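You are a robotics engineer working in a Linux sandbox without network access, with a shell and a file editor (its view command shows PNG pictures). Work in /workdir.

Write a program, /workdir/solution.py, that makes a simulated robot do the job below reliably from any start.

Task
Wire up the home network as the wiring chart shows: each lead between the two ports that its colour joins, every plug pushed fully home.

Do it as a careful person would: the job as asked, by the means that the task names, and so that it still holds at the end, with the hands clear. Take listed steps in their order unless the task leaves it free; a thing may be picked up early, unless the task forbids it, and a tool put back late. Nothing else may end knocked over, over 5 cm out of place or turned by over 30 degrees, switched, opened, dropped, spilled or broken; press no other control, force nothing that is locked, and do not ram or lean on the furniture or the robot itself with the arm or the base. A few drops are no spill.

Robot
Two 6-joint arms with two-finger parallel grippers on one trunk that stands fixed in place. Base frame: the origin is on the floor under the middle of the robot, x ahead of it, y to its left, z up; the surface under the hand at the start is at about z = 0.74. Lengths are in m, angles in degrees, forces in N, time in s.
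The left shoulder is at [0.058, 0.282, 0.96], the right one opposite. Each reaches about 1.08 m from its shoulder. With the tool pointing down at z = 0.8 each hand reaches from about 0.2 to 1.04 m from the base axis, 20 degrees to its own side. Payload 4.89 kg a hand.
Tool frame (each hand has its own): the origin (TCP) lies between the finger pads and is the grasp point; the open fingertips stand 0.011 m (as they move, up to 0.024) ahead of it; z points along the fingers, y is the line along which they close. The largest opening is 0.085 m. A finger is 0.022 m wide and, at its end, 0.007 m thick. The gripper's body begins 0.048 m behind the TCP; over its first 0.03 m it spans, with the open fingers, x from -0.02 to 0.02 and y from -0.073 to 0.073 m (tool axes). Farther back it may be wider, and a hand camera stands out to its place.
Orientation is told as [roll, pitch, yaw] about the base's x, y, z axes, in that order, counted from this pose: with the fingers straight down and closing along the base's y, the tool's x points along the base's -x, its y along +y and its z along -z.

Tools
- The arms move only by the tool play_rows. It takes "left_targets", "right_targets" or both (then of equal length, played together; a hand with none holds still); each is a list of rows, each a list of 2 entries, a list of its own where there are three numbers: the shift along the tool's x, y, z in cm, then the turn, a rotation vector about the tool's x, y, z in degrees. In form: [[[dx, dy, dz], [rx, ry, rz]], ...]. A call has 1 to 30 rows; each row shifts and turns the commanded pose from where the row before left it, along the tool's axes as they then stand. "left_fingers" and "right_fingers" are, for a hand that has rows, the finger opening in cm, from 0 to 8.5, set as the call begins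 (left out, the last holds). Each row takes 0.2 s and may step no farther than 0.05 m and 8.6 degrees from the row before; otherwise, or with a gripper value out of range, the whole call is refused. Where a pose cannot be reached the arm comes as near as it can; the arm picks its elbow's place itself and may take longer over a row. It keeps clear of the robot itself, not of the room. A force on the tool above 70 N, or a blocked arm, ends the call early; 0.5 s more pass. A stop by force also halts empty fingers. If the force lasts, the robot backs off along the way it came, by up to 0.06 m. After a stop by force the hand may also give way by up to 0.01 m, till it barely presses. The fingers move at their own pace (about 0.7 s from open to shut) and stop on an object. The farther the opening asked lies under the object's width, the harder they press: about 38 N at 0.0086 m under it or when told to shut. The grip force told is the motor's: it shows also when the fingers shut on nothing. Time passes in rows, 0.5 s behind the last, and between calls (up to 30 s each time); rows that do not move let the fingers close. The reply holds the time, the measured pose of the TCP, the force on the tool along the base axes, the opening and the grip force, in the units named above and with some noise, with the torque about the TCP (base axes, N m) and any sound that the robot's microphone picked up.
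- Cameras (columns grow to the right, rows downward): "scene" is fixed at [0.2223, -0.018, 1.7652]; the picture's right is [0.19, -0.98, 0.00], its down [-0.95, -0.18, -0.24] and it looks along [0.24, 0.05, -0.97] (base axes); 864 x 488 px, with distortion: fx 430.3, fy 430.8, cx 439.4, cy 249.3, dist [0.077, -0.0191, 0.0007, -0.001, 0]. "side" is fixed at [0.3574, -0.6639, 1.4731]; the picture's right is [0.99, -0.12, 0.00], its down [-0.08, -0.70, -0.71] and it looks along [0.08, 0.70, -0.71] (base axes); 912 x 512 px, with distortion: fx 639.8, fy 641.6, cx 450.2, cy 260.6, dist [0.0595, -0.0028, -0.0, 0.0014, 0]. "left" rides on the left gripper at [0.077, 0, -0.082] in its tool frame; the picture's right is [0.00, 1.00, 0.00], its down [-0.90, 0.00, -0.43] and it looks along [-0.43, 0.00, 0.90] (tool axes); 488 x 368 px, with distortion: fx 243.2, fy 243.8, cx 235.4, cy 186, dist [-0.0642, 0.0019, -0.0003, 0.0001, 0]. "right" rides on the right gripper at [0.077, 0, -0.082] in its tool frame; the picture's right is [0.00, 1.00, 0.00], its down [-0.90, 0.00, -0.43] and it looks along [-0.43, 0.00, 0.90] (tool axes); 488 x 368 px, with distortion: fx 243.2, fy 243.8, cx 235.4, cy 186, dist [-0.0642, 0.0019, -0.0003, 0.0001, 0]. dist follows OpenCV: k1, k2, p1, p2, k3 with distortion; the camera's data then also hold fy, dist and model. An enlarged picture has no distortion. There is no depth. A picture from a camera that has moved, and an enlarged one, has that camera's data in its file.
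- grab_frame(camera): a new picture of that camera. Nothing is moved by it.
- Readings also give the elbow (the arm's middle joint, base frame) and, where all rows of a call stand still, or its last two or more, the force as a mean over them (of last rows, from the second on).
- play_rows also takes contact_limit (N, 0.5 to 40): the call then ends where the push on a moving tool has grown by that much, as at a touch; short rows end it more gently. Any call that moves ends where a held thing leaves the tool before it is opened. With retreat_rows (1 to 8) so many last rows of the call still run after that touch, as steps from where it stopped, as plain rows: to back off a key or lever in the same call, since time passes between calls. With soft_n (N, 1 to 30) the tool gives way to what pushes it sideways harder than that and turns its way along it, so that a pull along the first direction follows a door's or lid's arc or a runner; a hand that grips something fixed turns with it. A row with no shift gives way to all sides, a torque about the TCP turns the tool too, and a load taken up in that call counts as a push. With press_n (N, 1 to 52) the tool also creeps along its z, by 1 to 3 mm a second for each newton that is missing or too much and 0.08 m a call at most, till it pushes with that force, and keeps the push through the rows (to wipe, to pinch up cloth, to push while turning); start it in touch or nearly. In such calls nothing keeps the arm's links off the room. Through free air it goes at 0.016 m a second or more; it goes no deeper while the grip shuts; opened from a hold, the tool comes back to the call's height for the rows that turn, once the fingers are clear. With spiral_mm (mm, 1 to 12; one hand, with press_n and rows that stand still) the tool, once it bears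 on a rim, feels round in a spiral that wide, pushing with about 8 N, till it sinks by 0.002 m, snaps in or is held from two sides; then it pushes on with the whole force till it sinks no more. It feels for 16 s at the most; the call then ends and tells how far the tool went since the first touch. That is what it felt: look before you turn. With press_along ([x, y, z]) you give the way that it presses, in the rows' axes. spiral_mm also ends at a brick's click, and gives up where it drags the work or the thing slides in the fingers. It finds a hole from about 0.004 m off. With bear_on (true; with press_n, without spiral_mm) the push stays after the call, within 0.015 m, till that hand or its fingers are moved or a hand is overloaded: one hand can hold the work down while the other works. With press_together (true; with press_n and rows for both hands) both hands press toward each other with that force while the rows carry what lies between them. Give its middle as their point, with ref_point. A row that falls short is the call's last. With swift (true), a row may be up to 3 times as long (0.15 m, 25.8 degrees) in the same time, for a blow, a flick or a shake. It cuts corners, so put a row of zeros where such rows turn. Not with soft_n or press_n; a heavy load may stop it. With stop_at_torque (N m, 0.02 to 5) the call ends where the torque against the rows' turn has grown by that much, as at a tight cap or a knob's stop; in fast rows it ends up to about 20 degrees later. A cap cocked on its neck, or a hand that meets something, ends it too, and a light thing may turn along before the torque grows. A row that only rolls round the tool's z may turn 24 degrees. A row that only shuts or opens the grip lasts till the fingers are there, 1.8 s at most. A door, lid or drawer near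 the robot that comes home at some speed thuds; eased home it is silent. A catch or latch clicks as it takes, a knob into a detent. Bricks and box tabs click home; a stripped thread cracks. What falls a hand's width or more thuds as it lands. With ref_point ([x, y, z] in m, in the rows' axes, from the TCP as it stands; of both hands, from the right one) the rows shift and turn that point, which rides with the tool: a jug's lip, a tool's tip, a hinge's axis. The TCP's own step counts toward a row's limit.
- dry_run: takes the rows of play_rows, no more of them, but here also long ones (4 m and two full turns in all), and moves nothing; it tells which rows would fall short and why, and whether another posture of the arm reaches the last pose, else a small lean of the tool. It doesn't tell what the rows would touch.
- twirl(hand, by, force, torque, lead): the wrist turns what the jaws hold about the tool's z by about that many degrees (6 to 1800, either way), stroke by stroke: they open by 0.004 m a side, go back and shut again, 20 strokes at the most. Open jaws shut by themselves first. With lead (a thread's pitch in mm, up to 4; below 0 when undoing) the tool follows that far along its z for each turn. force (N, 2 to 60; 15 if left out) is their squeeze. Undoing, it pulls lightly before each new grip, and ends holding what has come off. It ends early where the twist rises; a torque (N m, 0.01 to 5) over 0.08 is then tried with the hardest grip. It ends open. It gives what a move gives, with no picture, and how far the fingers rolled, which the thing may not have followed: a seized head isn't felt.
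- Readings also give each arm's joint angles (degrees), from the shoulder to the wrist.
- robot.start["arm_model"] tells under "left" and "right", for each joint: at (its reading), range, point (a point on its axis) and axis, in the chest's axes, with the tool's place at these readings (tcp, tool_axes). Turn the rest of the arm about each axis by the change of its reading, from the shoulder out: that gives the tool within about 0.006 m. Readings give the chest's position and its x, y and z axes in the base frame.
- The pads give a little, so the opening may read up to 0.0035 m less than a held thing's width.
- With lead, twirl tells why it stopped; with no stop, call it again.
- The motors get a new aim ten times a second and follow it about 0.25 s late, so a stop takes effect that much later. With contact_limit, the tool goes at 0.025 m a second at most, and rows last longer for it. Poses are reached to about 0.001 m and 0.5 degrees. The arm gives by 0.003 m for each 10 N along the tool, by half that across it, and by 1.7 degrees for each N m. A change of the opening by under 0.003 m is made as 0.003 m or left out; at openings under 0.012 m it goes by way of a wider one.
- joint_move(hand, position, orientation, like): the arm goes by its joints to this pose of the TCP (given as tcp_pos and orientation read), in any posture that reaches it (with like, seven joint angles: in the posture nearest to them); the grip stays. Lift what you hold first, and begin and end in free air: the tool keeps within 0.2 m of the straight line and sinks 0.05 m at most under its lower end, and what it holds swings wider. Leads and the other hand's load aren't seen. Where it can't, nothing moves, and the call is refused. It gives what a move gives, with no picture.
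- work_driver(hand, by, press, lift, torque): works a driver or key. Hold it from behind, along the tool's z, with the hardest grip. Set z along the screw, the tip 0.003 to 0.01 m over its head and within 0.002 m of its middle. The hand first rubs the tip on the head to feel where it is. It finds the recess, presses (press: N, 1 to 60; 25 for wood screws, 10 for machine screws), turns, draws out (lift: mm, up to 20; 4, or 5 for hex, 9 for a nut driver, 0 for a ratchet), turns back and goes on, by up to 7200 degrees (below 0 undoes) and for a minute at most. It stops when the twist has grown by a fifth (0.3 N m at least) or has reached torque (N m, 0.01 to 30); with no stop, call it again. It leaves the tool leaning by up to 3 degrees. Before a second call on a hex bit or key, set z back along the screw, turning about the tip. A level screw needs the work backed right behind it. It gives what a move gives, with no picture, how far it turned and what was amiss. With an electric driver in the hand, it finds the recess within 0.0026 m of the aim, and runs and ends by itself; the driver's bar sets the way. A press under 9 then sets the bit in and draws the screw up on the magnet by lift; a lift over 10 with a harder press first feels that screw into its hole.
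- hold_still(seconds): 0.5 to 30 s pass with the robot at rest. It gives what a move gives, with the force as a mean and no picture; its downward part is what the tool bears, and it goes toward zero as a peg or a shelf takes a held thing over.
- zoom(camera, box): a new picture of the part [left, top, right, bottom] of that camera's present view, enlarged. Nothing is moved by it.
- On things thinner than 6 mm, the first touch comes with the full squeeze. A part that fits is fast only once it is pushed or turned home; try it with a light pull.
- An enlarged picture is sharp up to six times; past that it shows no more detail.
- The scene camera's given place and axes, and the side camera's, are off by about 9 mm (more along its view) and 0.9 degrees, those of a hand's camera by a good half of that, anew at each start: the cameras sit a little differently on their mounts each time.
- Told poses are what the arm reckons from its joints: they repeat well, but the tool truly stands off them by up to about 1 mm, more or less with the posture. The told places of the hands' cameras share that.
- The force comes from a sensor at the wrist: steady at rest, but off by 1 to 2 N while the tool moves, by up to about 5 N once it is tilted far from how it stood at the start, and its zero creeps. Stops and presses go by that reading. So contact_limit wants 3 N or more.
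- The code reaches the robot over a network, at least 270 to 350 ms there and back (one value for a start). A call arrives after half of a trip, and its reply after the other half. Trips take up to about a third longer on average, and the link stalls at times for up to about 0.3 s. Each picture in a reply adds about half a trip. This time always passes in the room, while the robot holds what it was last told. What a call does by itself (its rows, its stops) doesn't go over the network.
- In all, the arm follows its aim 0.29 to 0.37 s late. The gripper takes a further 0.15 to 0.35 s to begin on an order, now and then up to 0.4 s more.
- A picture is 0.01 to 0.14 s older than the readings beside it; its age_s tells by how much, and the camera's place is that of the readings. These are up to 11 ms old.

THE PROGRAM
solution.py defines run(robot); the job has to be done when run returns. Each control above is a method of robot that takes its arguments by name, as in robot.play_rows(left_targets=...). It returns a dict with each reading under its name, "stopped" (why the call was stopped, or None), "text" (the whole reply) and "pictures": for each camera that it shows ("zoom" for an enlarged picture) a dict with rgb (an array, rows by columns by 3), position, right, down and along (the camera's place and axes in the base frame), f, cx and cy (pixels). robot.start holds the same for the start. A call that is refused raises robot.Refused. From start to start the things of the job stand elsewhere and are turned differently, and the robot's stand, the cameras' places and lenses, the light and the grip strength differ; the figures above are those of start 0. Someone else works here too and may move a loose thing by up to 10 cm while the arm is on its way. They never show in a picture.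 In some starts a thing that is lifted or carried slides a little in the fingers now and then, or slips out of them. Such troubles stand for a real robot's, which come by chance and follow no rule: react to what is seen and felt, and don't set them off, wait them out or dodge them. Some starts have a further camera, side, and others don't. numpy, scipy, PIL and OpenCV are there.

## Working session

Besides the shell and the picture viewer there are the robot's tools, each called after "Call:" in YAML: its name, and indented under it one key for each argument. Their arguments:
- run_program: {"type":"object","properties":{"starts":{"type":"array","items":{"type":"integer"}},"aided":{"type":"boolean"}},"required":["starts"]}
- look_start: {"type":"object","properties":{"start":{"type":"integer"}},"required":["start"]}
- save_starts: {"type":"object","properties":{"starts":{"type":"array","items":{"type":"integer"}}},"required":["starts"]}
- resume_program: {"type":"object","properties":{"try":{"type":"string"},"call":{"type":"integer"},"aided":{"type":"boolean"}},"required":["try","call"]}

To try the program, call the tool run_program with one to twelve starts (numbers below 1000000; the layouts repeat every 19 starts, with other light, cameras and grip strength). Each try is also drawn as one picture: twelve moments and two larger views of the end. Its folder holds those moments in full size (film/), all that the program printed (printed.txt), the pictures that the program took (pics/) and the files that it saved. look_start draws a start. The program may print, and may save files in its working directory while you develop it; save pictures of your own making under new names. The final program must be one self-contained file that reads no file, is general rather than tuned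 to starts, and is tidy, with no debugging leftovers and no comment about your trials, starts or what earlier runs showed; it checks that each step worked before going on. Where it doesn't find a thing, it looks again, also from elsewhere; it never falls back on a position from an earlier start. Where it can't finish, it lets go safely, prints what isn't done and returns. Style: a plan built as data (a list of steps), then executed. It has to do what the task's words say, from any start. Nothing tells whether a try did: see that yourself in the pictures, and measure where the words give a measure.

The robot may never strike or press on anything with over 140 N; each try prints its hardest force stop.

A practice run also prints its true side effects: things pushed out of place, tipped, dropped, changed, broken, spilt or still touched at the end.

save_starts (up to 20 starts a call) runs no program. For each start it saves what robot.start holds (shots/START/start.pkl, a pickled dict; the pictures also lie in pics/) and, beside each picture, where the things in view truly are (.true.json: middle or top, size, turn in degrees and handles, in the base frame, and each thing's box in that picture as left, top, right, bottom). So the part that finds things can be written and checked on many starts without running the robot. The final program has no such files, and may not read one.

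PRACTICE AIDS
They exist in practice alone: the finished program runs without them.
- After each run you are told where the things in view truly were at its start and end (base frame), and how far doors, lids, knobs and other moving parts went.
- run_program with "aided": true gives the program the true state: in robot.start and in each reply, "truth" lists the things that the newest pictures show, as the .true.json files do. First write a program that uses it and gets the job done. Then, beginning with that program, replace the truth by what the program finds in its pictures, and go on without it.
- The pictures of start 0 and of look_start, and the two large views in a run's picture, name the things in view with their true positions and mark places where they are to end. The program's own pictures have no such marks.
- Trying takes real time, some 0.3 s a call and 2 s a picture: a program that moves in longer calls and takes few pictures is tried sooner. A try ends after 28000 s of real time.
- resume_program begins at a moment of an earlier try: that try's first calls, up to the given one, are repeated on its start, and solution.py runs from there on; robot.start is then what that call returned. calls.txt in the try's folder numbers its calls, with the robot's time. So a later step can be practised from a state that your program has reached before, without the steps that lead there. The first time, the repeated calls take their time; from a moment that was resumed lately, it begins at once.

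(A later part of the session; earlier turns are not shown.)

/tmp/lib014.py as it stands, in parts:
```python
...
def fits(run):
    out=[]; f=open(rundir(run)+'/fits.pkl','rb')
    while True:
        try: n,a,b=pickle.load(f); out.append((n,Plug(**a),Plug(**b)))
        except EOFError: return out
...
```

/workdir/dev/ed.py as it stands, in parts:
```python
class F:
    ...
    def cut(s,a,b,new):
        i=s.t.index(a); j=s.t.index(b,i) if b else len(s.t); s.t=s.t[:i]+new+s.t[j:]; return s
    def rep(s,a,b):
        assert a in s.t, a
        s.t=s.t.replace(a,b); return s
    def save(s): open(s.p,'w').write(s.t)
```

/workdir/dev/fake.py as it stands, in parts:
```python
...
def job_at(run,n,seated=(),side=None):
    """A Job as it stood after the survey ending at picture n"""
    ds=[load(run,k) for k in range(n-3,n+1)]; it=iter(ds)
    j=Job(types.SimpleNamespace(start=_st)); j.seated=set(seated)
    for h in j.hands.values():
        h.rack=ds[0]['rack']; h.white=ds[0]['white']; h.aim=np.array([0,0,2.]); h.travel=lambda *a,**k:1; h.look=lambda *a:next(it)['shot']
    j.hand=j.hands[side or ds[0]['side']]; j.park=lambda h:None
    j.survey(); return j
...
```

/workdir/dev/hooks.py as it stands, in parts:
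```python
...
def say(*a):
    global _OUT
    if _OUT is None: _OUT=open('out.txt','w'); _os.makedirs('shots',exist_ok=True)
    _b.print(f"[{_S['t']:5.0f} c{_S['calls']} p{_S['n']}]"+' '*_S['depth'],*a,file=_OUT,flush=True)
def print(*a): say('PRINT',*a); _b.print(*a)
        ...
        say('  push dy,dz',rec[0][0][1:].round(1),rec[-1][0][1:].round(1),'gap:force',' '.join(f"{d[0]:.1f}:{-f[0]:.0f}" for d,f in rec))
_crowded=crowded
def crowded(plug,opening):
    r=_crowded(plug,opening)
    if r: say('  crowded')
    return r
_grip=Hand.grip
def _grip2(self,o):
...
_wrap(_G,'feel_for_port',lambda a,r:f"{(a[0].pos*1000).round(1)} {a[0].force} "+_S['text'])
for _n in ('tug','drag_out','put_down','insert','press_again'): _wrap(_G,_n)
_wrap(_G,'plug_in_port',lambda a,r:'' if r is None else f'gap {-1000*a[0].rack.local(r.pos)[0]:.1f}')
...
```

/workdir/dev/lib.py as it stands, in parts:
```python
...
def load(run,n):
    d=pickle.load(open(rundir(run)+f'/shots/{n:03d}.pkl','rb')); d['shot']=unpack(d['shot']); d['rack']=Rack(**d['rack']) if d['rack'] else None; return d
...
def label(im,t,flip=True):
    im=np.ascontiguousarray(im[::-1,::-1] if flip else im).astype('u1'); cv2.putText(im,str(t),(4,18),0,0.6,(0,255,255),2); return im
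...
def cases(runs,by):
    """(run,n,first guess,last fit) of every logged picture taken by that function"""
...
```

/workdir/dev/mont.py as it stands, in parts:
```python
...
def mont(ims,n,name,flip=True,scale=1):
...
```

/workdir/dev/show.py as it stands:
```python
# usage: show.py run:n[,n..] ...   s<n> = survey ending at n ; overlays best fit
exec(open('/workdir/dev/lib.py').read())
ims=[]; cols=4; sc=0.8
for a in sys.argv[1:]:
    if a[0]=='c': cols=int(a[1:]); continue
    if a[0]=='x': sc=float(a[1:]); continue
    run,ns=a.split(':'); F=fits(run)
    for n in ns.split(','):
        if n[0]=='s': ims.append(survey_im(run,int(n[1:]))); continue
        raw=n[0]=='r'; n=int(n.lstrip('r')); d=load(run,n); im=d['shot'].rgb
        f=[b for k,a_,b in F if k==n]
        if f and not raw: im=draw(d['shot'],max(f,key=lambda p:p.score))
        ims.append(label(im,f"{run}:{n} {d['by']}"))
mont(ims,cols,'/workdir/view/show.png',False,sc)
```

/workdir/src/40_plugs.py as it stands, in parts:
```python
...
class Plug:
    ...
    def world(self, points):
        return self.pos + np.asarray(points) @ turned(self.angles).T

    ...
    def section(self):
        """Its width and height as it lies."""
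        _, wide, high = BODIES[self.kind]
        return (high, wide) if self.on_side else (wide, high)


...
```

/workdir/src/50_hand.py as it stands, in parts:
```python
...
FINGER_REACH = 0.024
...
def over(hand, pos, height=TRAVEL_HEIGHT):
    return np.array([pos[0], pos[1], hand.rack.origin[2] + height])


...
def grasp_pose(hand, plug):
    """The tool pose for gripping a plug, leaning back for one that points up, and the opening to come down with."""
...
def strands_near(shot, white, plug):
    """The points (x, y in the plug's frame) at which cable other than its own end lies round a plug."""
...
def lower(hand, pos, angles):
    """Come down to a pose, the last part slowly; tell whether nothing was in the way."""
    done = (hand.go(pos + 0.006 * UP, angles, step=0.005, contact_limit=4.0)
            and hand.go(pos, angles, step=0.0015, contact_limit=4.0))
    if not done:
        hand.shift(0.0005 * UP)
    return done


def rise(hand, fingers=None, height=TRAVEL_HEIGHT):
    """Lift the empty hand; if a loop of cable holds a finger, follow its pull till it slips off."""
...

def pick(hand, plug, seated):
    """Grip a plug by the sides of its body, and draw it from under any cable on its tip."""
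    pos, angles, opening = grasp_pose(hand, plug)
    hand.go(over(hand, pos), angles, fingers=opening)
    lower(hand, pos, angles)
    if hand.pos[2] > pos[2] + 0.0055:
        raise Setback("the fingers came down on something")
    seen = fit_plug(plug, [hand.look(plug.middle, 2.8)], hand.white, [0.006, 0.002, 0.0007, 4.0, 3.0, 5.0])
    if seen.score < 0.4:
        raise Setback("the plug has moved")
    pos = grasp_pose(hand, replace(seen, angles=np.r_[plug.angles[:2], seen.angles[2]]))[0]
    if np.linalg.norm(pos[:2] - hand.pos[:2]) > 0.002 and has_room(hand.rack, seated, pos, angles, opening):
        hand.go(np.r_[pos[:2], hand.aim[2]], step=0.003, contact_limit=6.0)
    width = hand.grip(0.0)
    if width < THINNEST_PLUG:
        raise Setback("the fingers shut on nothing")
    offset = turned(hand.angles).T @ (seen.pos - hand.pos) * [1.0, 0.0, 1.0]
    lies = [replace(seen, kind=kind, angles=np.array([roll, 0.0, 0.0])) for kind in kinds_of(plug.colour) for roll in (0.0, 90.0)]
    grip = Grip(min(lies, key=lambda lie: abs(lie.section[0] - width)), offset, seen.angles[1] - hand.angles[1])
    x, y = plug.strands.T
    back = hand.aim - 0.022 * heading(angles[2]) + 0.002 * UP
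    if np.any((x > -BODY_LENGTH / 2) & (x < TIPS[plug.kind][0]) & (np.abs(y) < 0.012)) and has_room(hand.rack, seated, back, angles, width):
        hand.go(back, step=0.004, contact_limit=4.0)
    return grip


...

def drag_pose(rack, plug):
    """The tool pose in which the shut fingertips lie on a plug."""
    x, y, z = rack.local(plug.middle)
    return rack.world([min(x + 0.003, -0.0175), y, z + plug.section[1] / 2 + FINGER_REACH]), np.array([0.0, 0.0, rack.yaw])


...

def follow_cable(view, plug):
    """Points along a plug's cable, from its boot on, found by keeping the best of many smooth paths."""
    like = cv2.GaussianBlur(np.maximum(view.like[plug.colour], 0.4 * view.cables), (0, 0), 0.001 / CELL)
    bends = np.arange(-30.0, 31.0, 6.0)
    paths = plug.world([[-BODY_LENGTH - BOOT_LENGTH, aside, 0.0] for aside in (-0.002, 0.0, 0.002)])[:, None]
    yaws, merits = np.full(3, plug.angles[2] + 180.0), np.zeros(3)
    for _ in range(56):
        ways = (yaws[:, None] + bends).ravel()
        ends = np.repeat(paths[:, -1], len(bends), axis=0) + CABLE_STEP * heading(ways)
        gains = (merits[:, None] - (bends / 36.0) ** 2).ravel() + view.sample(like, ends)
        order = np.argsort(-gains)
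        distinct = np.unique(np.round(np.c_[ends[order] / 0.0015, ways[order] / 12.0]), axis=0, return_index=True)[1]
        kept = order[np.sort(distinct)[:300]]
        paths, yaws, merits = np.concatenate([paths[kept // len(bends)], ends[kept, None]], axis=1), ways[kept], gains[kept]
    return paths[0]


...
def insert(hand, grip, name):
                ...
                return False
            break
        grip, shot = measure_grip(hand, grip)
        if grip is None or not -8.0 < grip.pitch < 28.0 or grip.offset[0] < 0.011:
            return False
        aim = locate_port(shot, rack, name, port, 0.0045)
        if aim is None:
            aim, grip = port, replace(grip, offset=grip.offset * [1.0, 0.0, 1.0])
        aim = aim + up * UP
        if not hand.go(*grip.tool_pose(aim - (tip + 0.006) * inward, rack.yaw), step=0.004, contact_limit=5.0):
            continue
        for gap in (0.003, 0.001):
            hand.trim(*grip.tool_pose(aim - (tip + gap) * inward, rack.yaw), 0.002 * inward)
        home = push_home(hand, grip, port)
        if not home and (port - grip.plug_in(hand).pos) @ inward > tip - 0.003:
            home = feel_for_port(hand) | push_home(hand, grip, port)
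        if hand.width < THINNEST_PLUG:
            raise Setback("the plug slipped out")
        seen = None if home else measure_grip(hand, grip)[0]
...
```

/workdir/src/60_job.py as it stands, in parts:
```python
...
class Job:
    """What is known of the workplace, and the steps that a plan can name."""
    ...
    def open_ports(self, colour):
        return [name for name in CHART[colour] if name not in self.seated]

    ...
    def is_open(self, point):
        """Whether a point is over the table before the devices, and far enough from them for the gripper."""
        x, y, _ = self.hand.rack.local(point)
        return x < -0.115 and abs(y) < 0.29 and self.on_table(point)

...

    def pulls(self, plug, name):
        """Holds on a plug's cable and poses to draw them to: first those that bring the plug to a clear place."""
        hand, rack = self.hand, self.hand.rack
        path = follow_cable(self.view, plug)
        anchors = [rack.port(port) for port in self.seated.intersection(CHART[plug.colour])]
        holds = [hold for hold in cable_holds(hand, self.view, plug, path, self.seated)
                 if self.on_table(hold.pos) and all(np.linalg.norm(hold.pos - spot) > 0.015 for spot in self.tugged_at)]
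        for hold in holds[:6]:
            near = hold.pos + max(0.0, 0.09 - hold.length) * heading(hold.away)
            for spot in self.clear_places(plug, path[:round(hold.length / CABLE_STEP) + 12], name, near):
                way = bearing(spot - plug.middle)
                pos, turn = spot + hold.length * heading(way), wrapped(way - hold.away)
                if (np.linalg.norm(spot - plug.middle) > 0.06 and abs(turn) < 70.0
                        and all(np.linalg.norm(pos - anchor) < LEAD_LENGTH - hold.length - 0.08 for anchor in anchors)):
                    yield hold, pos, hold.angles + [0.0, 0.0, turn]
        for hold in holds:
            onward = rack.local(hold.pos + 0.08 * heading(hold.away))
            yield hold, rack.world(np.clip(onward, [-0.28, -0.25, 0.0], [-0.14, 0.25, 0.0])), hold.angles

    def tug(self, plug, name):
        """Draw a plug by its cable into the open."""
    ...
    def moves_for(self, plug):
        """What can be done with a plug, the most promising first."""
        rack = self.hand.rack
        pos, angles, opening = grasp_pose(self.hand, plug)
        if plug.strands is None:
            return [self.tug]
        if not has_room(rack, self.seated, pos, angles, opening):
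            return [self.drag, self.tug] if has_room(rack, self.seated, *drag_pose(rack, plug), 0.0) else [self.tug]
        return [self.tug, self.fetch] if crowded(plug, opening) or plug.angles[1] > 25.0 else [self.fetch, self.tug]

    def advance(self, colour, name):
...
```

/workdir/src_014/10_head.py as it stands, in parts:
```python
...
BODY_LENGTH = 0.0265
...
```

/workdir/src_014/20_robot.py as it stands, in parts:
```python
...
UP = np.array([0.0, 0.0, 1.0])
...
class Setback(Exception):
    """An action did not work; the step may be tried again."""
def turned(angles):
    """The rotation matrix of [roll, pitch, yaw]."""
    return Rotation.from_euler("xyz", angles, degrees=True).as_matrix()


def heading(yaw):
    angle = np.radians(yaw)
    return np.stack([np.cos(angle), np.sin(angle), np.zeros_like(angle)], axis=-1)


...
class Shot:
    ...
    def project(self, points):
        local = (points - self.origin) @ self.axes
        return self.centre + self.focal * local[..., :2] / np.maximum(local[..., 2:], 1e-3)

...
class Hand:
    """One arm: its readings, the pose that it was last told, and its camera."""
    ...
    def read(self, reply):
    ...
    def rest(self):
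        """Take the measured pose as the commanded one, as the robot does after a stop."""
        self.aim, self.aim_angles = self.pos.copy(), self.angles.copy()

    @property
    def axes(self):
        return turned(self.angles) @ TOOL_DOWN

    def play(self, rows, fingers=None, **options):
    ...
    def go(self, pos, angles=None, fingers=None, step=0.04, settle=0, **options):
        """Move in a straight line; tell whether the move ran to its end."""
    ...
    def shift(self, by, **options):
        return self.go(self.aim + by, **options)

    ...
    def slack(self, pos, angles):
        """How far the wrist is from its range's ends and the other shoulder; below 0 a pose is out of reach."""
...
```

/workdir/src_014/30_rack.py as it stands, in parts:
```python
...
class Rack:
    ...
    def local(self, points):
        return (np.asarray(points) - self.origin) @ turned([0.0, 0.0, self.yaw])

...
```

View /workdir/view/a.png

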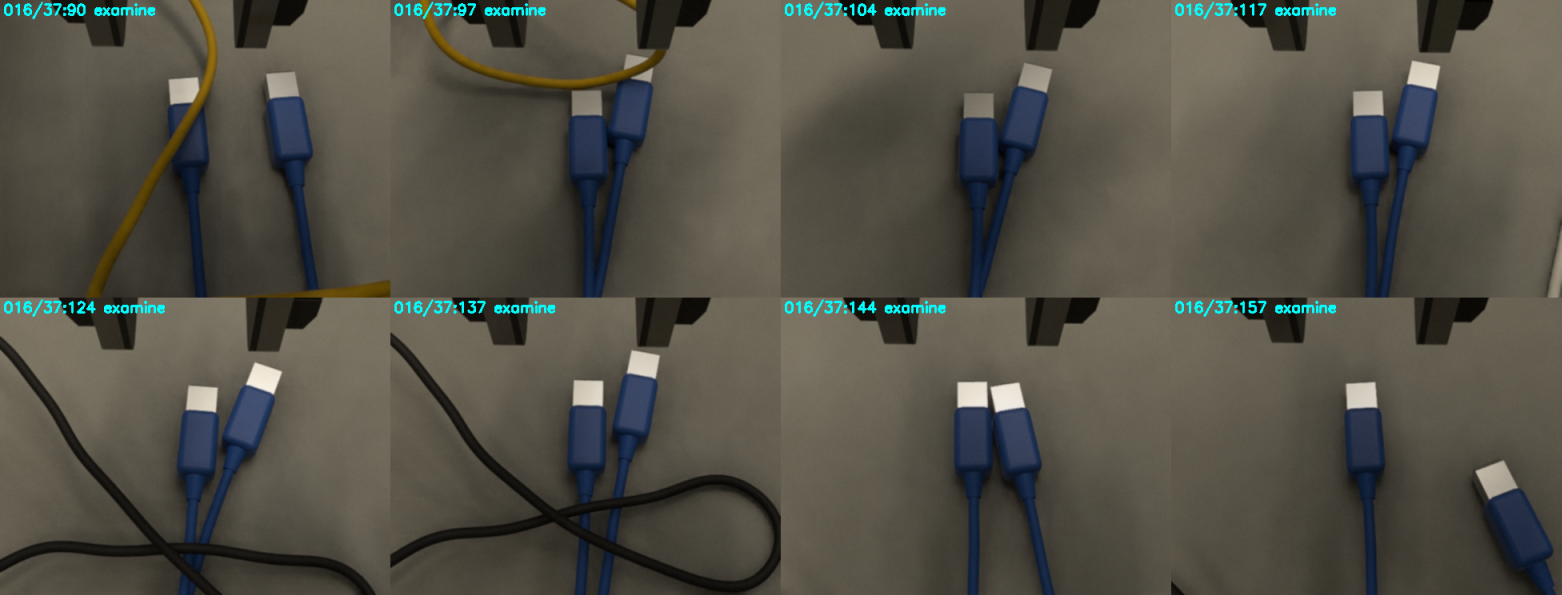

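View /workdir/view/show.png

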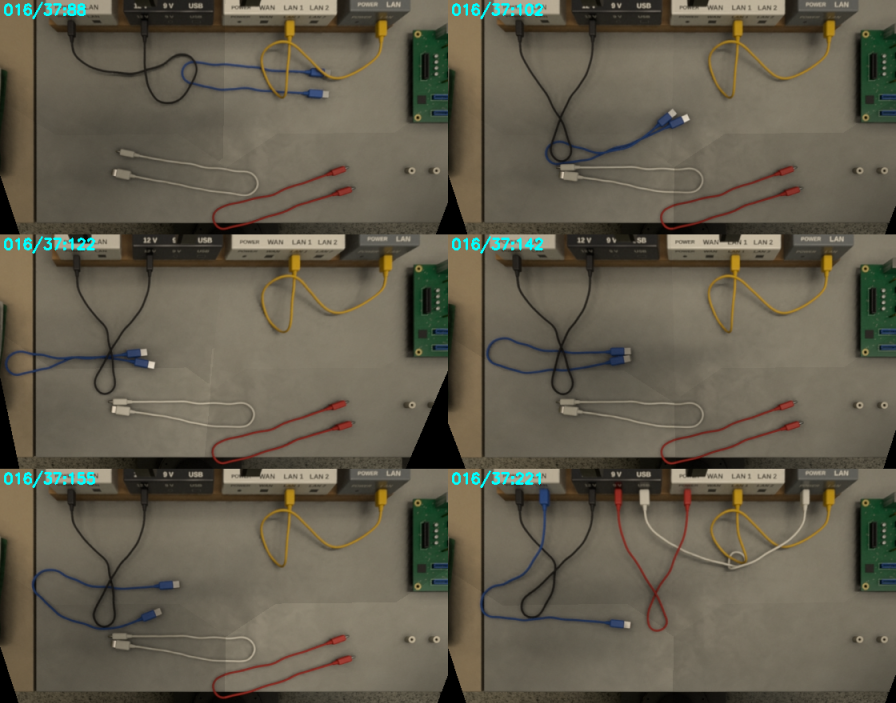

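```bash
cd /workdir && grep -h -n 'came down' runs/016_start*/out.txt | grep -v PRINT | cut -c1-150; grep -c crowded runs/016_start*/out.txt; cat dev/lib.py | head -60; cat dev/ed.py
```

```text
116:[  892 c378 p130] pick left <red barrel [ 371.8 -184.   746.2] [ -1.6  -0.  -91.7] s0.97>  SETBACK the fingers came down on something
153:[ 1205 c506 p167] pick left <white barrel [341.2 240.6 746.2] [  0.4   0.  106. ] s1.00>  SETBACK the fingers came down on something
111:[  976 c404 p135] pick right <white barrel [419.8 295.3 746.2] [ 1.4 -0.  98.1] s0.97>  SETBACK the fingers came down on something
98:[  720 c314 p110] pick right <blue lan [421.2 -81.3 747.2] [   3.9   -0.  -108.6] s0.89>  SETBACK the fingers came down on something
83:[  633 c289 p104] pick left <blue lan [394.5  72.7 747.3] [  4.   -0.  -49.5] s0.81>  SETBACK the fingers came down on something
99:[  755 c343 p124] pick left <blue lan [395.6 227.5 747.3] [  1.    0.  -83.9] s0.90>  SETBACK the fingers came down on something
115:[  904 c399 p144] pick left <blue lan [382.6 160.5 747.3] [ -3.3   0.  -79.3] s0.81>  SETBACK the fingers came down on something
runs/016_start19/out.txt:0
runs/016_start20/out.txt:1
runs/016_start23/out.txt:0
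runs/016_start25/out.txt:1
runs/016_start27/out.txt:1
runs/016_start30/out.txt:3
runs/016_start31/out.txt:0
runs/016_start32/out.txt:8
runs/016_start34/out.txt:0
runs/016_start35/out.txt:2
runs/016_start36/out.txt:1
runs/016_start37/out.txt:11
import glob,pickle,json,time,sys,os
sys.path.insert(0,"/workdir")
for _f in sorted(glob.glob('/workdir/src/*.py')): exec(compile(open(_f).read(),_f,'exec'))
from dev.mont import mont
np.set_printoptions(precision=4,suppress=True,linewidth=170)
def unpack(d): return Shot(**{**d,'rgb':d['rgb'].astype('f4')})
def oldshot(p,mount):
    ax=Rotation.from_matrix(np.array([p['right'],p['down'],p['along']]).T).as_matrix()
    return Shot(p['rgb'].astype('f4'),np.array(p['position']),ax,p['f'],np.array([p['cx'],p['cy']])).remounted(mount)
def draw(shot,plug,col=(0,255,0),im=None):
    im=shot.rgb.astype('u1').copy() if im is None else im
    for u,v in shot.project(plug.world(outline(plug,shot)[0])): cv2.circle(im,(int(round(u*8)),int(round(v*8))),6,col,-1,cv2.LINE_AA,3)
    t=solids(plug.kind)[2]
    cv2.polylines(im,[(cv2.convexHull(shot.project(plug.world(t)).astype('f4'))*8).astype(int)],True,(255,0,255),1,cv2.LINE_AA,3)
    return im
def load(run,n):
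    d=pickle.load(open(rundir(run)+f'/shots/{n:03d}.pkl','rb')); d['shot']=unpack(d['shot']); d['rack']=Rack(**d['rack']) if d['rack'] else None; return d
def fits(run):
    out=[]; f=open(rundir(run)+'/fits.pkl','rb')
    while True:
        try: n,a,b=pickle.load(f); out.append((n,Plug(**a),Plug(**b)))
        except EOFError: return out
def label(im,t,flip=True):
    im=np.ascontiguousarray(im[::-1,::-1] if flip else im).astype('u1'); cv2.putText(im,str(t),(4,18),0,0.6,(0,255,255),2); return im
def survey_im(run,n,cell=0.0015):
    ds=[load(run,k) for k in range(n-3,n+1)]; r=ds[0]['rack']
    g=r.world(plane_grid(np.array([0.06,0.42,0.007]),np.array([-cell,0,0]),np.array([0,-cell,0]),(int(0.44/cell),int(0.84/cell))))
    return label(mosaic([d['shot'] for d in ds],g)[0],f'{run}:{n}',False)
def rundir(run):
    return glob.glob(f"/workdir/runs/{run.replace('/','_start')}"+('' if '/' in run else '*'))[0]
def cases(runs,by):
    """(run,n,first guess,last fit) of every logged picture taken by that function"""
    for run in runs:
        F=fits(run); ns=sorted({n for n,_,_ in F})
        for n in ns:
            d=load(run,n)
            if d['by']==by:
                f=[(a,b) for k,a,b in F if k==n]
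                yield run,n,d,f
def terr(p,truth):
    c=[d for d in truth if d['name'].startswith(p.colour)]
    if not c: return np.full(5,np.nan)
    ahead={'lan':0.0115,'barrel':0.0133,'usb':0.0135}[p.kind]
    m=p.world([-ahead,0,0]); d=min(c,key=lambda d:np.linalg.norm(np.array(d['centre'])-m))
    e=(m-np.array(d['centre']))@turned([0,0,p.angles[2]])*1000
    return np.r_[e,p.angles[1]-(90-d['tilt']),wrapped(p.angles[2]-d['yaw']-90)]
class F:
    def __init__(s,p): s.p='/workdir/'+p; s.t=open(s.p).read()
    def cut(s,a,b,new):
        i=s.t.index(a); j=s.t.index(b,i) if b else len(s.t); s.t=s.t[:i]+new+s.t[j:]; return s
    def rep(s,a,b):
        assert a in s.t, a
        s.t=s.t.replace(a,b); return s
    def save(s): open(s.p,'w').write(s.t)
```

```bash
cd /workdir && cat > dev/t_crowd.py <<'E'
exec(open('/workdir/dev/lib.py').read())
runs=sys.argv[1:]
ims=[]
for run,n,d,f in cases(runs,'examine'):
    p=f[-1][1] if f[-1][1].score>0.42 else max((b for a,b in f),key=lambda b:b.score)
    if p.score<0.42: continue
    s=strands_near(d['shot'],d['white'],p); x,y=s.T
    op=p.section[0]+0.01
    m=(x > -BODY_LENGTH - 0.004) & (x < -0.002) & (np.abs(y) < op / 2 + 0.006)
    if m.sum()>20:
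        print(run,n,p.colour,m.sum(),(y[m]>0).sum(),(y[m]<0).sum(), 'over body',(np.abs(y[m])<p.section[0]/2).sum())
        im=d['shot'].rgb; h,w=im.shape[:2]
        ims.append(label(im[h//8:-h//8,w//4:-w//4],f"{run[4:]}:{n} {m.sum()}"))
mont(ims,10,'/workdir/view/show.png',False,0.62)
E
python dev/t_crowd.py 016/20 016/25 016/27 016/30 016/32 016/35 016/36 016/37; python - <<'E'
import os
os.system("cd /workdir; cp view/show.png view/a.png; python dev/show.py 016/19:r129,r130,r166,r167 016/20:r134,r135 c3 x0.8")
E
```

```text
016/20 75 black 58 58 0 over body 0
016/25 68 blue 156 57 99 over body 74
016/27 84 blue 142 25 117 over body 81
016/30 55 black 116 116 0 over body 58
016/30 62 black 85 85 0 over body 0
016/30 69 black 23 23 0 over body 0
016/32 96 blue 90 90 0 over body 30
016/32 103 blue 65 0 65 over body 0
016/32 110 blue 98 0 98 over body 0
016/32 116 blue 99 0 99 over body 0
016/32 132 blue 250 46 204 over body 59
016/32 152 white 54 0 54 over body 0
016/32 181 red 199 0 199 over body 0
016/32 197 red 63 63 0 over body 0
016/35 96 blue 299 88 211 over body 78
016/35 103 blue 324 249 75 over body 125
016/36 110 black 190 0 190 over body 0
016/37 90 blue 137 111 26 over body 81
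016/37 97 blue 181 0 181 over body 0
016/37 104 blue 192 0 192 over body 0
016/37 110 blue 190 0 190 over body 0
016/37 117 blue 180 0 180 over body 0
016/37 124 blue 177 0 177 over body 0
016/37 130 blue 184 0 184 over body 0
016/37 137 blue 159 0 159 over body 0
016/37 144 blue 228 228 0 over body 0
016/37 150 blue 218 218 0 over body 0
016/37 170 white 37 0 37 over body 0
```

View /workdir/view/a.png

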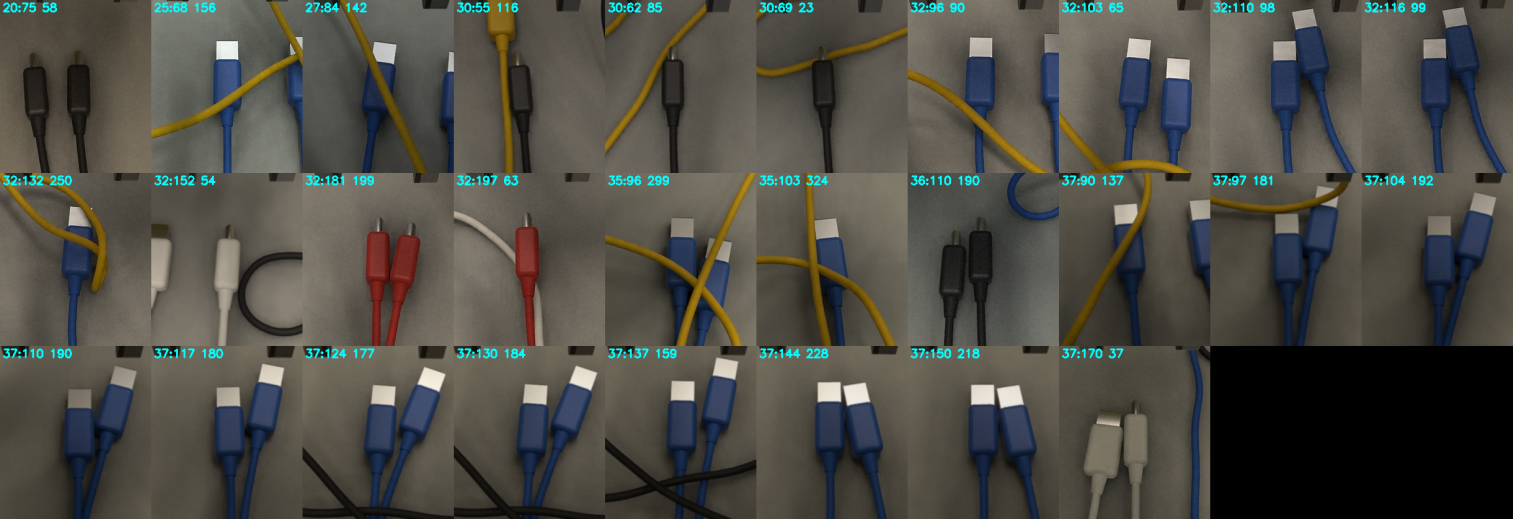

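View /workdir/view/show.png

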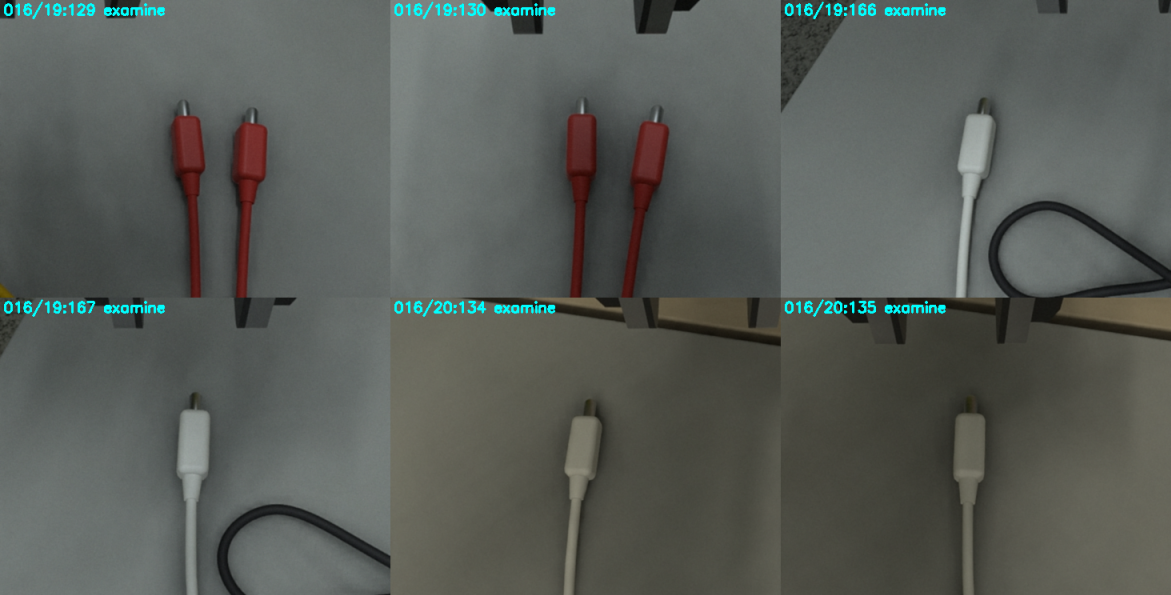

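```bash
cd /workdir && sed -n 113,123p runs/016_start19/out.txt | cut -c1-200; sed -n 149,160p runs/016_start19/out.txt | cut -c1-200; sed -n 107,118p runs/016_start20/out.txt | cut -c1-200; grep -B6 -A6 'did not meet' runs/016_start25/out.txt | grep -v loose_plugs| cut -c1-200 | head -20
```

```text
[  874 c371 p128] loose_plugs  red -> (<red barrel [ 345.3 -180.2  747.2] [   0.     0.  -100.1] s0.99> <red barrel [ 372.3 -184.3  747.2] [  0.    0.  -90.1] s0.99>) 
[  883 c375 p130] examine left -> <red barrel [ 371.8 -184.   746.2] [ -1.6  -0.  -91.7] s0.97> no truth
[  890 c377 p130]      stop at [ 372.8 -182.5  770.6] [-1.   0.4  1.4] w 0.0216
[  892 c378 p130] pick left <red barrel [ 371.8 -184.   746.2] [ -1.6  -0.  -91.7] s0.97>  SETBACK the fingers came down on something
[  892 c378 p130] PRINT connect red, router POWER: the fingers came down on something
[  908 c385 p134] loose_plugs  red -> (<red barrel [ 345.3 -181.2  747.2] [   0.     0.  -100.1] s0.99> <red barrel [ 372.3 -185.3  747.2] [  0.    0.  -90.1] s0.99>) 
[  918 c389 p136] examine left -> <red barrel [ 371.5 -184.1  746.2] [ -1.7  -0.  -91.6] s0.96> no truth
[  927 c392 p136]      stop at [ 371.1 -182.9  770.4] [-0.8  0.3  1.7] w 0.0216
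[  931 c395 p137] pick left  -> <grip [ 14.92   0.   -24.13] p-0.5 roll0> w 0.012 z 30.2 s1.00 no truth
[  951 c399 p138]  measure_grip left -> (<grip [ 14.24  -0.21 -24.3 ] p-0.4 roll0> ) s0.67 moved [-0.7 -0.2 -0.2] [ 0.   0.1 -0.2] no truth
[  951 c399 p138]    port [-0.  -0.4  0.2]
[ 1163 c489 p161] plug_in_port right white battery USB -> <white usb [595.3  59.7 785.4] [-0.  -0.1  0. ] s0.93> gap -0.5
[ 1174 c495 p165] loose_plugs  white -> (<white barrel [342.3 239.7 746.4] [  0.    0.  109.9] s0.85>) 
[ 1196 c503 p167] examine left -> <white barrel [341.2 240.6 746.2] [  0.4   0.  106. ] s1.00> no truth
[ 1204 c505 p167]      stop at [337.3 239.6 775. ] [-0.6 -0.4  0.5] w 0.0216
[ 1205 c506 p167] pick left <white barrel [341.2 240.6 746.2] [  0.4   0.  106. ] s1.00>  SETBACK the fingers came down on something
[ 1205 c506 p167] PRINT connect white, drive POWER: the fingers came down on something
[ 1222 c513 p171] loose_plugs  white -> (<white barrel [339.7 238.9 747.2] [  0.    0.  109.9] s0.96>) 
[ 1232 c517 p173] examine left -> <white barrel [340.2 239.8 746.2] [ -1.1   0.  109.6] s0.99> no truth
[ 1242 c520 p173]      stop at [339.5 239.1 764.1] [-0.6 -0.9  2.2] w 0.0216
[ 1246 c523 p174] pick left  -> <grip [ 13.59  -0.   -18.27] p-0.9 roll0> w 0.012 z 24.6 s0.99 no truth
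[ 1276 c527 p175]  measure_grip left -> (<grip [ 11.68  -0.18 -18.34] p-1.1 roll0> ) s0.75 moved [-1.9 -0.2 -0. ] [ 0.1 -0.3 -0.3] no truth
[ 1276 c527 p175]    port None
[  930 c387 p129] plug_in_port left white battery USB -> <white usb [645.7  60.  786.1] [-0.  -0.  -0.2] s0.90> gap -0.7
[  941 c393 p133] loose_plugs  white -> (<white barrel [421.3 296.9 747.1] [  0.   0. 100.] s0.94>) 
[  966 c401 p135] examine right -> <white barrel [419.8 295.3 746.2] [ 1.4 -0.  98.1] s0.97> no truth
[  975 c403 p135]      stop at [414.1 295.2 776.1] [ 0.1 -1.1 -0.2] w 0.0215
[  976 c404 p135] pick right <white barrel [419.8 295.3 746.2] [ 1.4 -0.  98.1] s0.97>  SETBACK the fingers came down on something
[  976 c404 p135] PRINT connect white, drive POWER: the fingers came down on something
[  993 c411 p139] loose_plugs  white -> (<white barrel [420.4 297.9 747.2] [  0.   0. 100.] s0.98>) 
[ 1003 c415 p141] examine right -> <white barrel [420.2 294.3 746.2] [  0.8  -0.  101.8] s0.98> no truth
[ 1016 c420 p142] pick right  -> <grip [ 14.73  -0.   -18.06] p-0.3 roll0> w 0.012 z 24.3 s0.91 no truth
[ 1048 c424 p143]  measure_grip right -> (<grip [ 13.99  -0.13 -17.9 ] p-0.8 roll0> ) s0.65 moved [-0.7 -0.1  0.2] [ 0.  -0.5  0. ] no truth
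[ 1048 c424 p143]    port [-0.   0.1  0.3]
[ 1065 c433 p143]    push dy,dz [ 0.  -1.1] [ 0.2 -0.3] gap:force 11.0:-0 7.3:2 5.3:8 3.3:14 -0.5:13 -0.5:28 -0.6:-6
[  171 c79 p36]    port [-0.   1.8 -0. ]
[  188 c89 p36]    push dy,dz [-1.5 -0.4] [-0.5 -0.5] gap:force 13.0:1 10.8:4 7.2:6 5.2:12 1.3:12 -0.1:18 -0.1:30 -0.1:3
[  194 c91 p36] insert left router LAN 1 -> True 
[  196 c93 p37] plug_in_port left yellow router LAN 1 -> <yellow lan [ 644.5 -101.   785.8] [-0.  -0.1  0. ] s0.94> gap -0.6
[  231 c107 p43] examine right -> <yellow lan [598.4 246.7 747. ] [-3.5 -0.  92.1] s0.90> no truth
[  244 c110 p43] drag_out right <yellow lan [598.4 246.7 747. ] [-3.5 -0.  92.1] s0.90> 0.0749 SETBACK the fingertips did not meet the plug
[  244 c110 p43] PRINT connect yellow, drive LAN: the fingertips did not meet the plug
[  272 c122 p49] examine right -> <yellow lan [598.3 246.7 747. ] [-2.2 -0.  92.1] s0.92> no truth
[  285 c125 p49]      stop at [601.3 246.  777.2] [ 0.3 -0.6  1.3] w 0.0
[  294 c128 p49] drag_out right 0.0751 -> None 
[  315 c138 p55] examine right -> <yellow lan [571.6 246.7 747. ] [-1.6 -0.  98.9] s0.96> no truth
```

```bash
cd /workdir && cat > dev/t_drift.py <<'E'
exec(open('/workdir/dev/lib.py').read())
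rows=[]
for r in sorted(glob.glob('/workdir/runs/%s_start*'%sys.argv[1])):
    prev=None
    for f in sorted(glob.glob(r+'/shots/*.pkl')):
        d=pickle.load(open(f,'rb'))
        if d['by']=='examine' and prev=='examine':
            want=d['target']-0.00125*heading(d['angles'][2]); want[2]=d['rack']['origin'][2]+0.125
            e=(d['pos']-want)@turned([0,0,d['angles'][2]])*1000
            rows.append((np.abs(e).max(),r[-7:],f[-7:-4],d['side'],e.round(1),d['angles'].round(1)))
        prev=d['by']
rows.sort(key=lambda r:-r[0])
print(len(rows),np.percentile([r[0] for r in rows],[25,50,75,90]))
for r in rows[:22]: print(*r[1:])
E
python dev/t_drift.py 016
```

```text
187 [0.8371 1.2344 1.8962 2.809 ]
start20 135 right [ 2.1  6.1 -3.3] [  0.    0.  100.3]
start19 167 left [ 1.7  4.  -5.8] [  0.2  -0.2 109.6]
start35 141 right [-1.5 -2.   4.9] [-0.5 -0.3 99.9]
start25 141 right [-3.1  0.2  4.8] [  0.2   0.  -70. ]
start19 061 right [ 0.8  4.5 -0.7] [-0.1  0.  70.1]
start25 150 right [-3.5 -0.8  4.4] [  0.1   0.  -90.1]
start35 163 right [ 0.9  0.7 -4.4] [  0.2   0.2 -90.1]
start19 086 right [-1.  -4.2 -0.4] [ -0.2   0.  -70.5]
start34 128 right [0.8 2.7 4.1] [ -0.5   0.2 100.1]
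start19 158 right [-0.8  4.  -2.5] [-0.1  0.3 70. ]
start23 100 right [-0.3 -1.4  3.9] [-0.1 -0.1 79.9]
start35 055 right [-0.5  3.6 -1.4] [-0.3  0.  60.3]
start34 084 right [0.8 0.7 3.4] [ -0.4   0.  100.2]
start20 075 left [ 3.4 -0.9 -0.7] [ 0.1 -0.1 89.7]
start37 090 left [ 0.4  3.3 -1.5] [  0.2   0.  -99.7]
start37 223 left [-0.4 -3.1  1.1] [  0.2  -0.3 -99.7]
start36 161 right [-0.1  3.   0.1] [ 0.1  0.  59.8]
start31 146 right [ 0.7 -2.9 -0.8] [  0.3   0.1 -90.1]
start30 144 left [-0.7  2.8 -2.8] [ 0.   0.1 60. ]
start32 083 right [-0.4 -2.8  0.1] [-0.2  0.  99.5]
start34 119 left [2.8 0.5 0.9] [ 0.   0.3 80.1]
start37 199 right [ 0.7  2.4 -2.7] [  0.2  -0.1 -70. ]
```

```bash
cd /workdir && cp -r src src_016 && python - <<'E'
exec(open('dev/ed.py').read())
F('src/20_robot.py').rep('''        self.aim, self.aim_angles = self.pos.copy(), self.angles.copy()
''','''        self.aim, self.aim_angles = self.pos.copy(), self.angles.copy()

    def reckon(self):
        """Take the measured place as the commanded one, since long moves leave the two a little apart."""
        self.aim = self.pos.copy()
''').save()
f=F('src/50_hand.py')
f.rep('''    """Come down to a pose, the last part slowly; tell whether nothing was in the way."""
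''','''    """Come down to a pose, the last part slowly; tell whether nothing was in the way."""
    hand.reckon()
''')
f.cut('def crowded(','def pick(','''def crowding(strands, opening):
    """How far to a plug's left each of these points lies that is where the fingers would close on it."""
    x, y = strands.T
    return y[(x > -BODY_LENGTH - 0.004) & (x < -0.002) & (np.abs(y) < opening / 2 + 0.006)]


''')
f.cut('def drag_pose(','def follow_cable(','''def slide(hand, plug, pos, angles, way):
    """Lay the shut fingertips on a plug at that pose, and slide it by that way over the table."""
    hand.go(over(hand, pos), angles, fingers=0.0, settle=1)
    hand.reckon()
    if hand.go(pos + 0.008 * UP, step=0.005, contact_limit=4.0):
        hand.go(over(hand, pos, plug.section[1] + FINGER_REACH - 0.004), step=0.001, contact_limit=3.0)
    if not hand.stopped or hand.pos[2] > pos[2] + 0.008:
        raise Setback("the fingertips did not meet the plug")
    hand.shift(-0.0013 * UP)
    hand.shift(way, step=0.004, contact_limit=12.0)
    rise(hand)


def drag_pose(rack, plug):
    """The tool pose in which the shut fingertips lie on a plug near the devices."""
    x, y, z = rack.local(plug.middle)
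    return rack.world([min(x + 0.003, -0.0175), y, z + plug.section[1] / 2 + FINGER_REACH]), np.array([0.0, 0.0, rack.yaw])


def drag_out(hand, plug, distance):
    """Slide a plug till it is that far from the devices."""
    rack = hand.rack
    depth = rack.local(plug.middle)[0]
    way = -heading(rack.yaw) * (distance + depth + 0.022)
    if depth > -0.013:
        way = -0.018 * heading(rack.yaw) - 0.035 * heading(plug.angles[2])
    slide(hand, plug, *drag_pose(rack, plug), way)


''')
f.rep('''        aim = aim + up * UP
''','''        aim = aim + up * UP
        hand.reckon()
''')
f.save()
f=F('src/60_job.py')
f.rep('''    def pulls(self, plug, name):''','''    def part(self, plug, name):
        """Slide a plug aslant from what lies beside it, the way on which least is in the way."""
        _, angles, opening = grasp_pose(self.hand, plug)
        frame = turned([0.0, 0.0, plug.angles[2]])
        ways = [way for way in 0.045 * heading(np.array([35.0, -35.0, 145.0, -145.0])) if self.is_open(plug.middle + frame @ way)]
        if ways:
            way = min(ways, key=lambda way: sum(len(crowding(plug.strands - share * way[:2], opening)) for share in (0.3, 0.6, 1.0)))
            slide(self.hand, plug, plug.middle + (plug.section[1] / 2 + FINGER_REACH) * UP, angles * UP, frame @ way)
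        else:
            self.tug(plug, name)

    def pulls(self, plug, name):''')
f.rep('''        return [self.tug, self.fetch] if crowded(plug, opening) or plug.angles[1] > 25.0 else [self.fetch, self.tug]
''','''        crowd = crowding(plug.strands, opening)
        if len(crowd) <= 20 and plug.angles[1] <= 25.0:
            return [self.fetch, self.tug]
        on_one_side = len(crowd) > 20 and max(crowd.min(), -crowd.max()) > plug.section[0] / 2
        return [self.part] if on_one_side and self.part not in self.moves[-3:] else [self.tug, self.fetch]
''')
f.save()
f=F('dev/hooks.py')
f.cut('_crowded=crowded','_grip=Hand.grip','''_moves_for=Job.moves_for
def _mf(self,plug):
    r=_moves_for(self,plug)
    if r[0]!=self.fetch: say('  moves',[m.__name__ for m in r])
    return r
Job.moves_for=_mf
_reckon=Hand.reckon
def _rk(self):
    e=(self.pos-self.aim)*1000
    if np.abs(e).max()>2.5: say('  drift',e.round(1))
    _reckon(self)
Hand.reckon=_rk
''')
f.rep("('tug','drag_out','put_down','insert','press_again')","('tug','slide','put_down','insert','press_again')")
f.save()
E
grep -n 'def moves_for' -A16 src/60_job.py; cat dev/t_tug.py | head -40; cat dev/fake.py | head -50
```

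```text
225:    def moves_for(self, plug):
226-        """What can be done with a plug, the most promising first."""
227-        rack = self.hand.rack
228-        pos, angles, opening = grasp_pose(self.hand, plug)
229-        if plug.strands is None:
230-            return [self.tug]
231-        if not has_room(rack, self.seated, pos, angles, opening):
232-            return [self.drag, self.tug] if has_room(rack, self.seated, *drag_pose(rack, plug), 0.0) else [self.tug]
233-        crowd = crowding(plug.strands, opening)
234-        if len(crowd) <= 20 and plug.angles[1] <= 25.0:
235-            return [self.fetch, self.tug]
236-        on_one_side = len(crowd) > 20 and max(crowd.min(), -crowd.max()) > plug.section[0] / 2
237-        return [self.part] if on_one_side and self.part not in self.moves[-3:] else [self.tug, self.fetch]
238-
239-    def advance(self, colour, name):
240-        """Bring a loose plug into its port, or to where it is easier to grip; no move is made three times running."""
241-        plug = self.choose_plug(colour, name)
# usage: t_tug.py run:n:colour[,colour] ...
exec(open('/workdir/dev/fake.py').read())
ims=[]; got=[]
def tug(hand,colour,hold,pos,angles): got.append((hold,pos,angles))
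for a in sys.argv[1:]:
    run,n,cs=a.split(':'); n=int(n)
    seated=set()
    for l in open(rundir(run)+'/out.txt'):
        import re
        m=re.search(r' p(\d+)\] +insert \w+ (.*) -> True',l)
        if m and int(m[1])<n: seated.add(m[2])
    j=job_at(run,n,seated); im=np.clip(j.view.rgb*1.3,0,255).astype('u1'); im[~j.table]//=2
    for c in cs.split(','):
        for p in j.loose_plugs(c):
            name=j.open_ports(c)[0]; t=time.time(); j.hand_for(p,name); got.clear(); j.tugged_at=[]
            for q in follow_cable(j.view,p): cv2.circle(im,px(j,q),1,(255,0,255),-1)
            cv2.circle(im,px(j,p.middle),3,(0,255,0),-1)
            try: j.tug(p,name)
            except Setback as e: print(a,c,e); continue
            h,pos,ang=got[0]; way=bearing(pos-p.middle)
            for s in(-1,1): cv2.line(im,px(j,h.pos+s*0.01*heading(h.angles[2]+90)+0.011*heading(h.angles[2])),px(j,h.pos+s*0.01*heading(h.angles[2]+90)-0.011*heading(h.angles[2])),(0,255,255),5)
            cv2.arrowedLine(im,px(j,h.pos),px(j,pos),(0,255,0),2,tipLength=0.1); cv2.circle(im,px(j,pos-h.length*heading(way)),14,(0,255,0),2)
            print(a,c,j.hand.side,round(h.length,3),round(time.time()-t,2))
    ims.append(label(im[:,60:-60],a,False))
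mont(ims,3,'/workdir/view/show.png',False,0.78)
exec(open('/workdir/dev/lib.py').read())
import types
_st=pickle.load(open('/workdir/shots/0/start.pkl','rb'))
def job_at(run,n,seated=(),side=None):
    """A Job as it stood after the survey ending at picture n"""
    ds=[load(run,k) for k in range(n-3,n+1)]; it=iter(ds)
    j=Job(types.SimpleNamespace(start=_st)); j.seated=set(seated)
    for h in j.hands.values():
        h.rack=ds[0]['rack']; h.white=ds[0]['white']; h.aim=np.array([0,0,2.]); h.travel=lambda *a,**k:1; h.look=lambda *a:next(it)['shot']
    j.hand=j.hands[side or ds[0]['side']]; j.park=lambda h:None
    j.survey(); return j
def px(j,p): return tuple(int(round(v)) for v in j.view.pixels(np.asarray(p))[::-1])
```

```bash
cd /workdir && cat > dev/t_part.py <<'E'
exec(open('/workdir/dev/fake.py').read())
got=[]
def slide(hand,plug,pos,angles,way): got.append((pos,angles,way))
def tug(*a): got.append(None)
ims=[]
for a in sys.argv[1:]:
    run,ns=a.split(':'); F_=fits(run)
    for n in map(int,ns.split(',')):
        d=load(run,n); p=[b for k,_,b in F_ if k==n][-1]
        p=replace(p,strands=strands_near(d['shot'],d['white'],p))
        j=job_at(run,n-2,side=d['side']); m=j.moves_for(p); got.clear()
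        im=d['shot'].rgb.astype('u1').copy()
        if m[0]==j.part:
            j.part(p,j.open_ports(p.colour)[0])
            if got[0]:
                pos,ang,way=got[0]; a_,b_=d['shot'].project(np.array([p.middle,p.middle+way])).astype(int)
                cv2.arrowedLine(im,tuple(map(int,a_)),tuple(map(int,b_)),(0,255,0),2); print(run,n,ang,j.hand.slack(pos,ang).round(3))
        h,w=im.shape[:2]
        ims.append(label(im[:,w//5:-w//5],f"{run[4:]}:{n} {m[0].__name__}"))
mont(ims,8,'/workdir/view/show.png',False,0.62)
E
python dev/t_part.py 016/20:75 016/25:68 016/30:55,62,69 016/32:96,103,110,152,181,197 016/36:110 016/37:97,124,144,170
```

```text
016/20 75 [ 0.      0.     89.9711] 0.125
016/30 62 [  0.       0.     100.1142] 0.14
016/30 69 [  0.       0.     132.6571] 0.119Traceback (most recent call last):
  File "/workdir/dev/t_part.py", line 17, in <module>
    cv2.arrowedLine(im,tuple(map(int,a_)),tuple(map(int,b_)),(0,255,0),2); print(run,n,ang,j.hand.slack(pos,ang).round(3))
                                                                                           ^^^^^^^^^^^^^^^^^^^^^^^^^^^
AttributeError: 'float' object has no attribute 'round'
```

View /workdir/view/show.png

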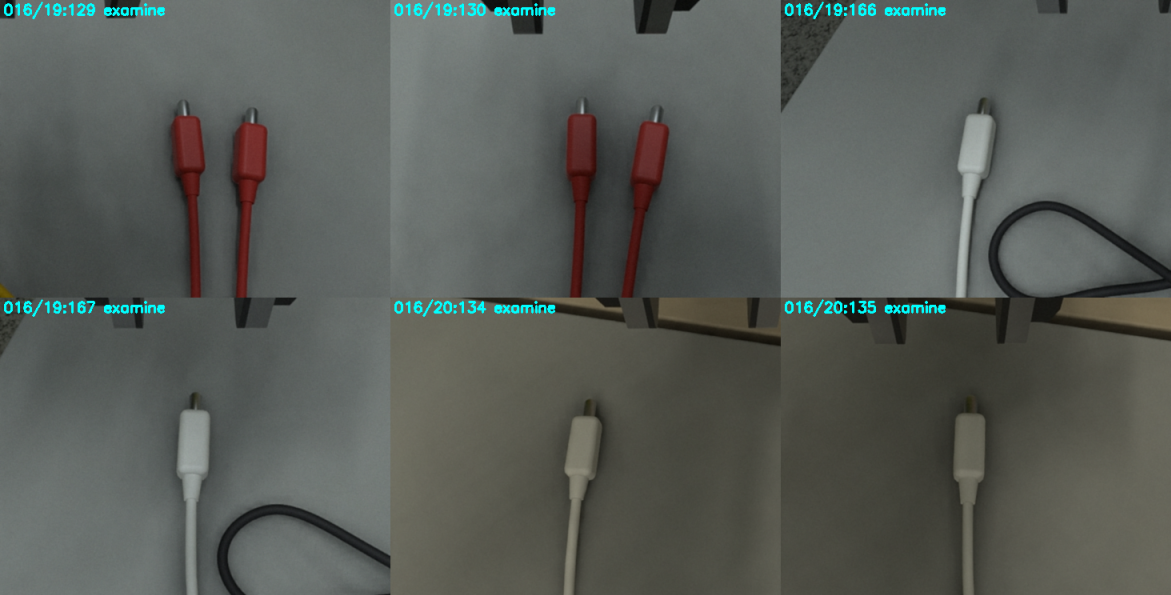

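```bash
cd /workdir && sed -i 's/j.hand.slack(pos,ang).round(3)/round(j.hand.slack(pos,ang),3)/' dev/t_part.py && python dev/t_part.py 016/20:75 016/25:68 016/30:55,62,69 016/32:96,103,110,152,181,197 016/36:110 016/37:97,124,144,170
```

```text
016/20 75 [ 0.      0.     89.9711] 0.125
016/30 62 [  0.       0.     100.1142] 0.14
016/30 69 [  0.       0.     132.6571] 0.119
016/32 103 [   0.        0.     -106.2384] 0.096
016/32 110 [   0.        0.     -108.6463] 0.102
016/32 152 [ 0.      0.     96.1629] 0.08
016/32 181 [   0.        0.     -111.0212] 0.042
016/32 197 [   0.        0.     -119.3429] 0.096
016/36 110 [ 0.      0.     87.4783] 0.104
016/37 97 [  0.       0.     -58.6376] 0.088
016/37 124 [  0.       0.     -83.9344] 0.1
016/37 144 [  0.       0.     -79.3071] 0.114
016/37 170 [ 0.      0.     82.7035] 0.019
```

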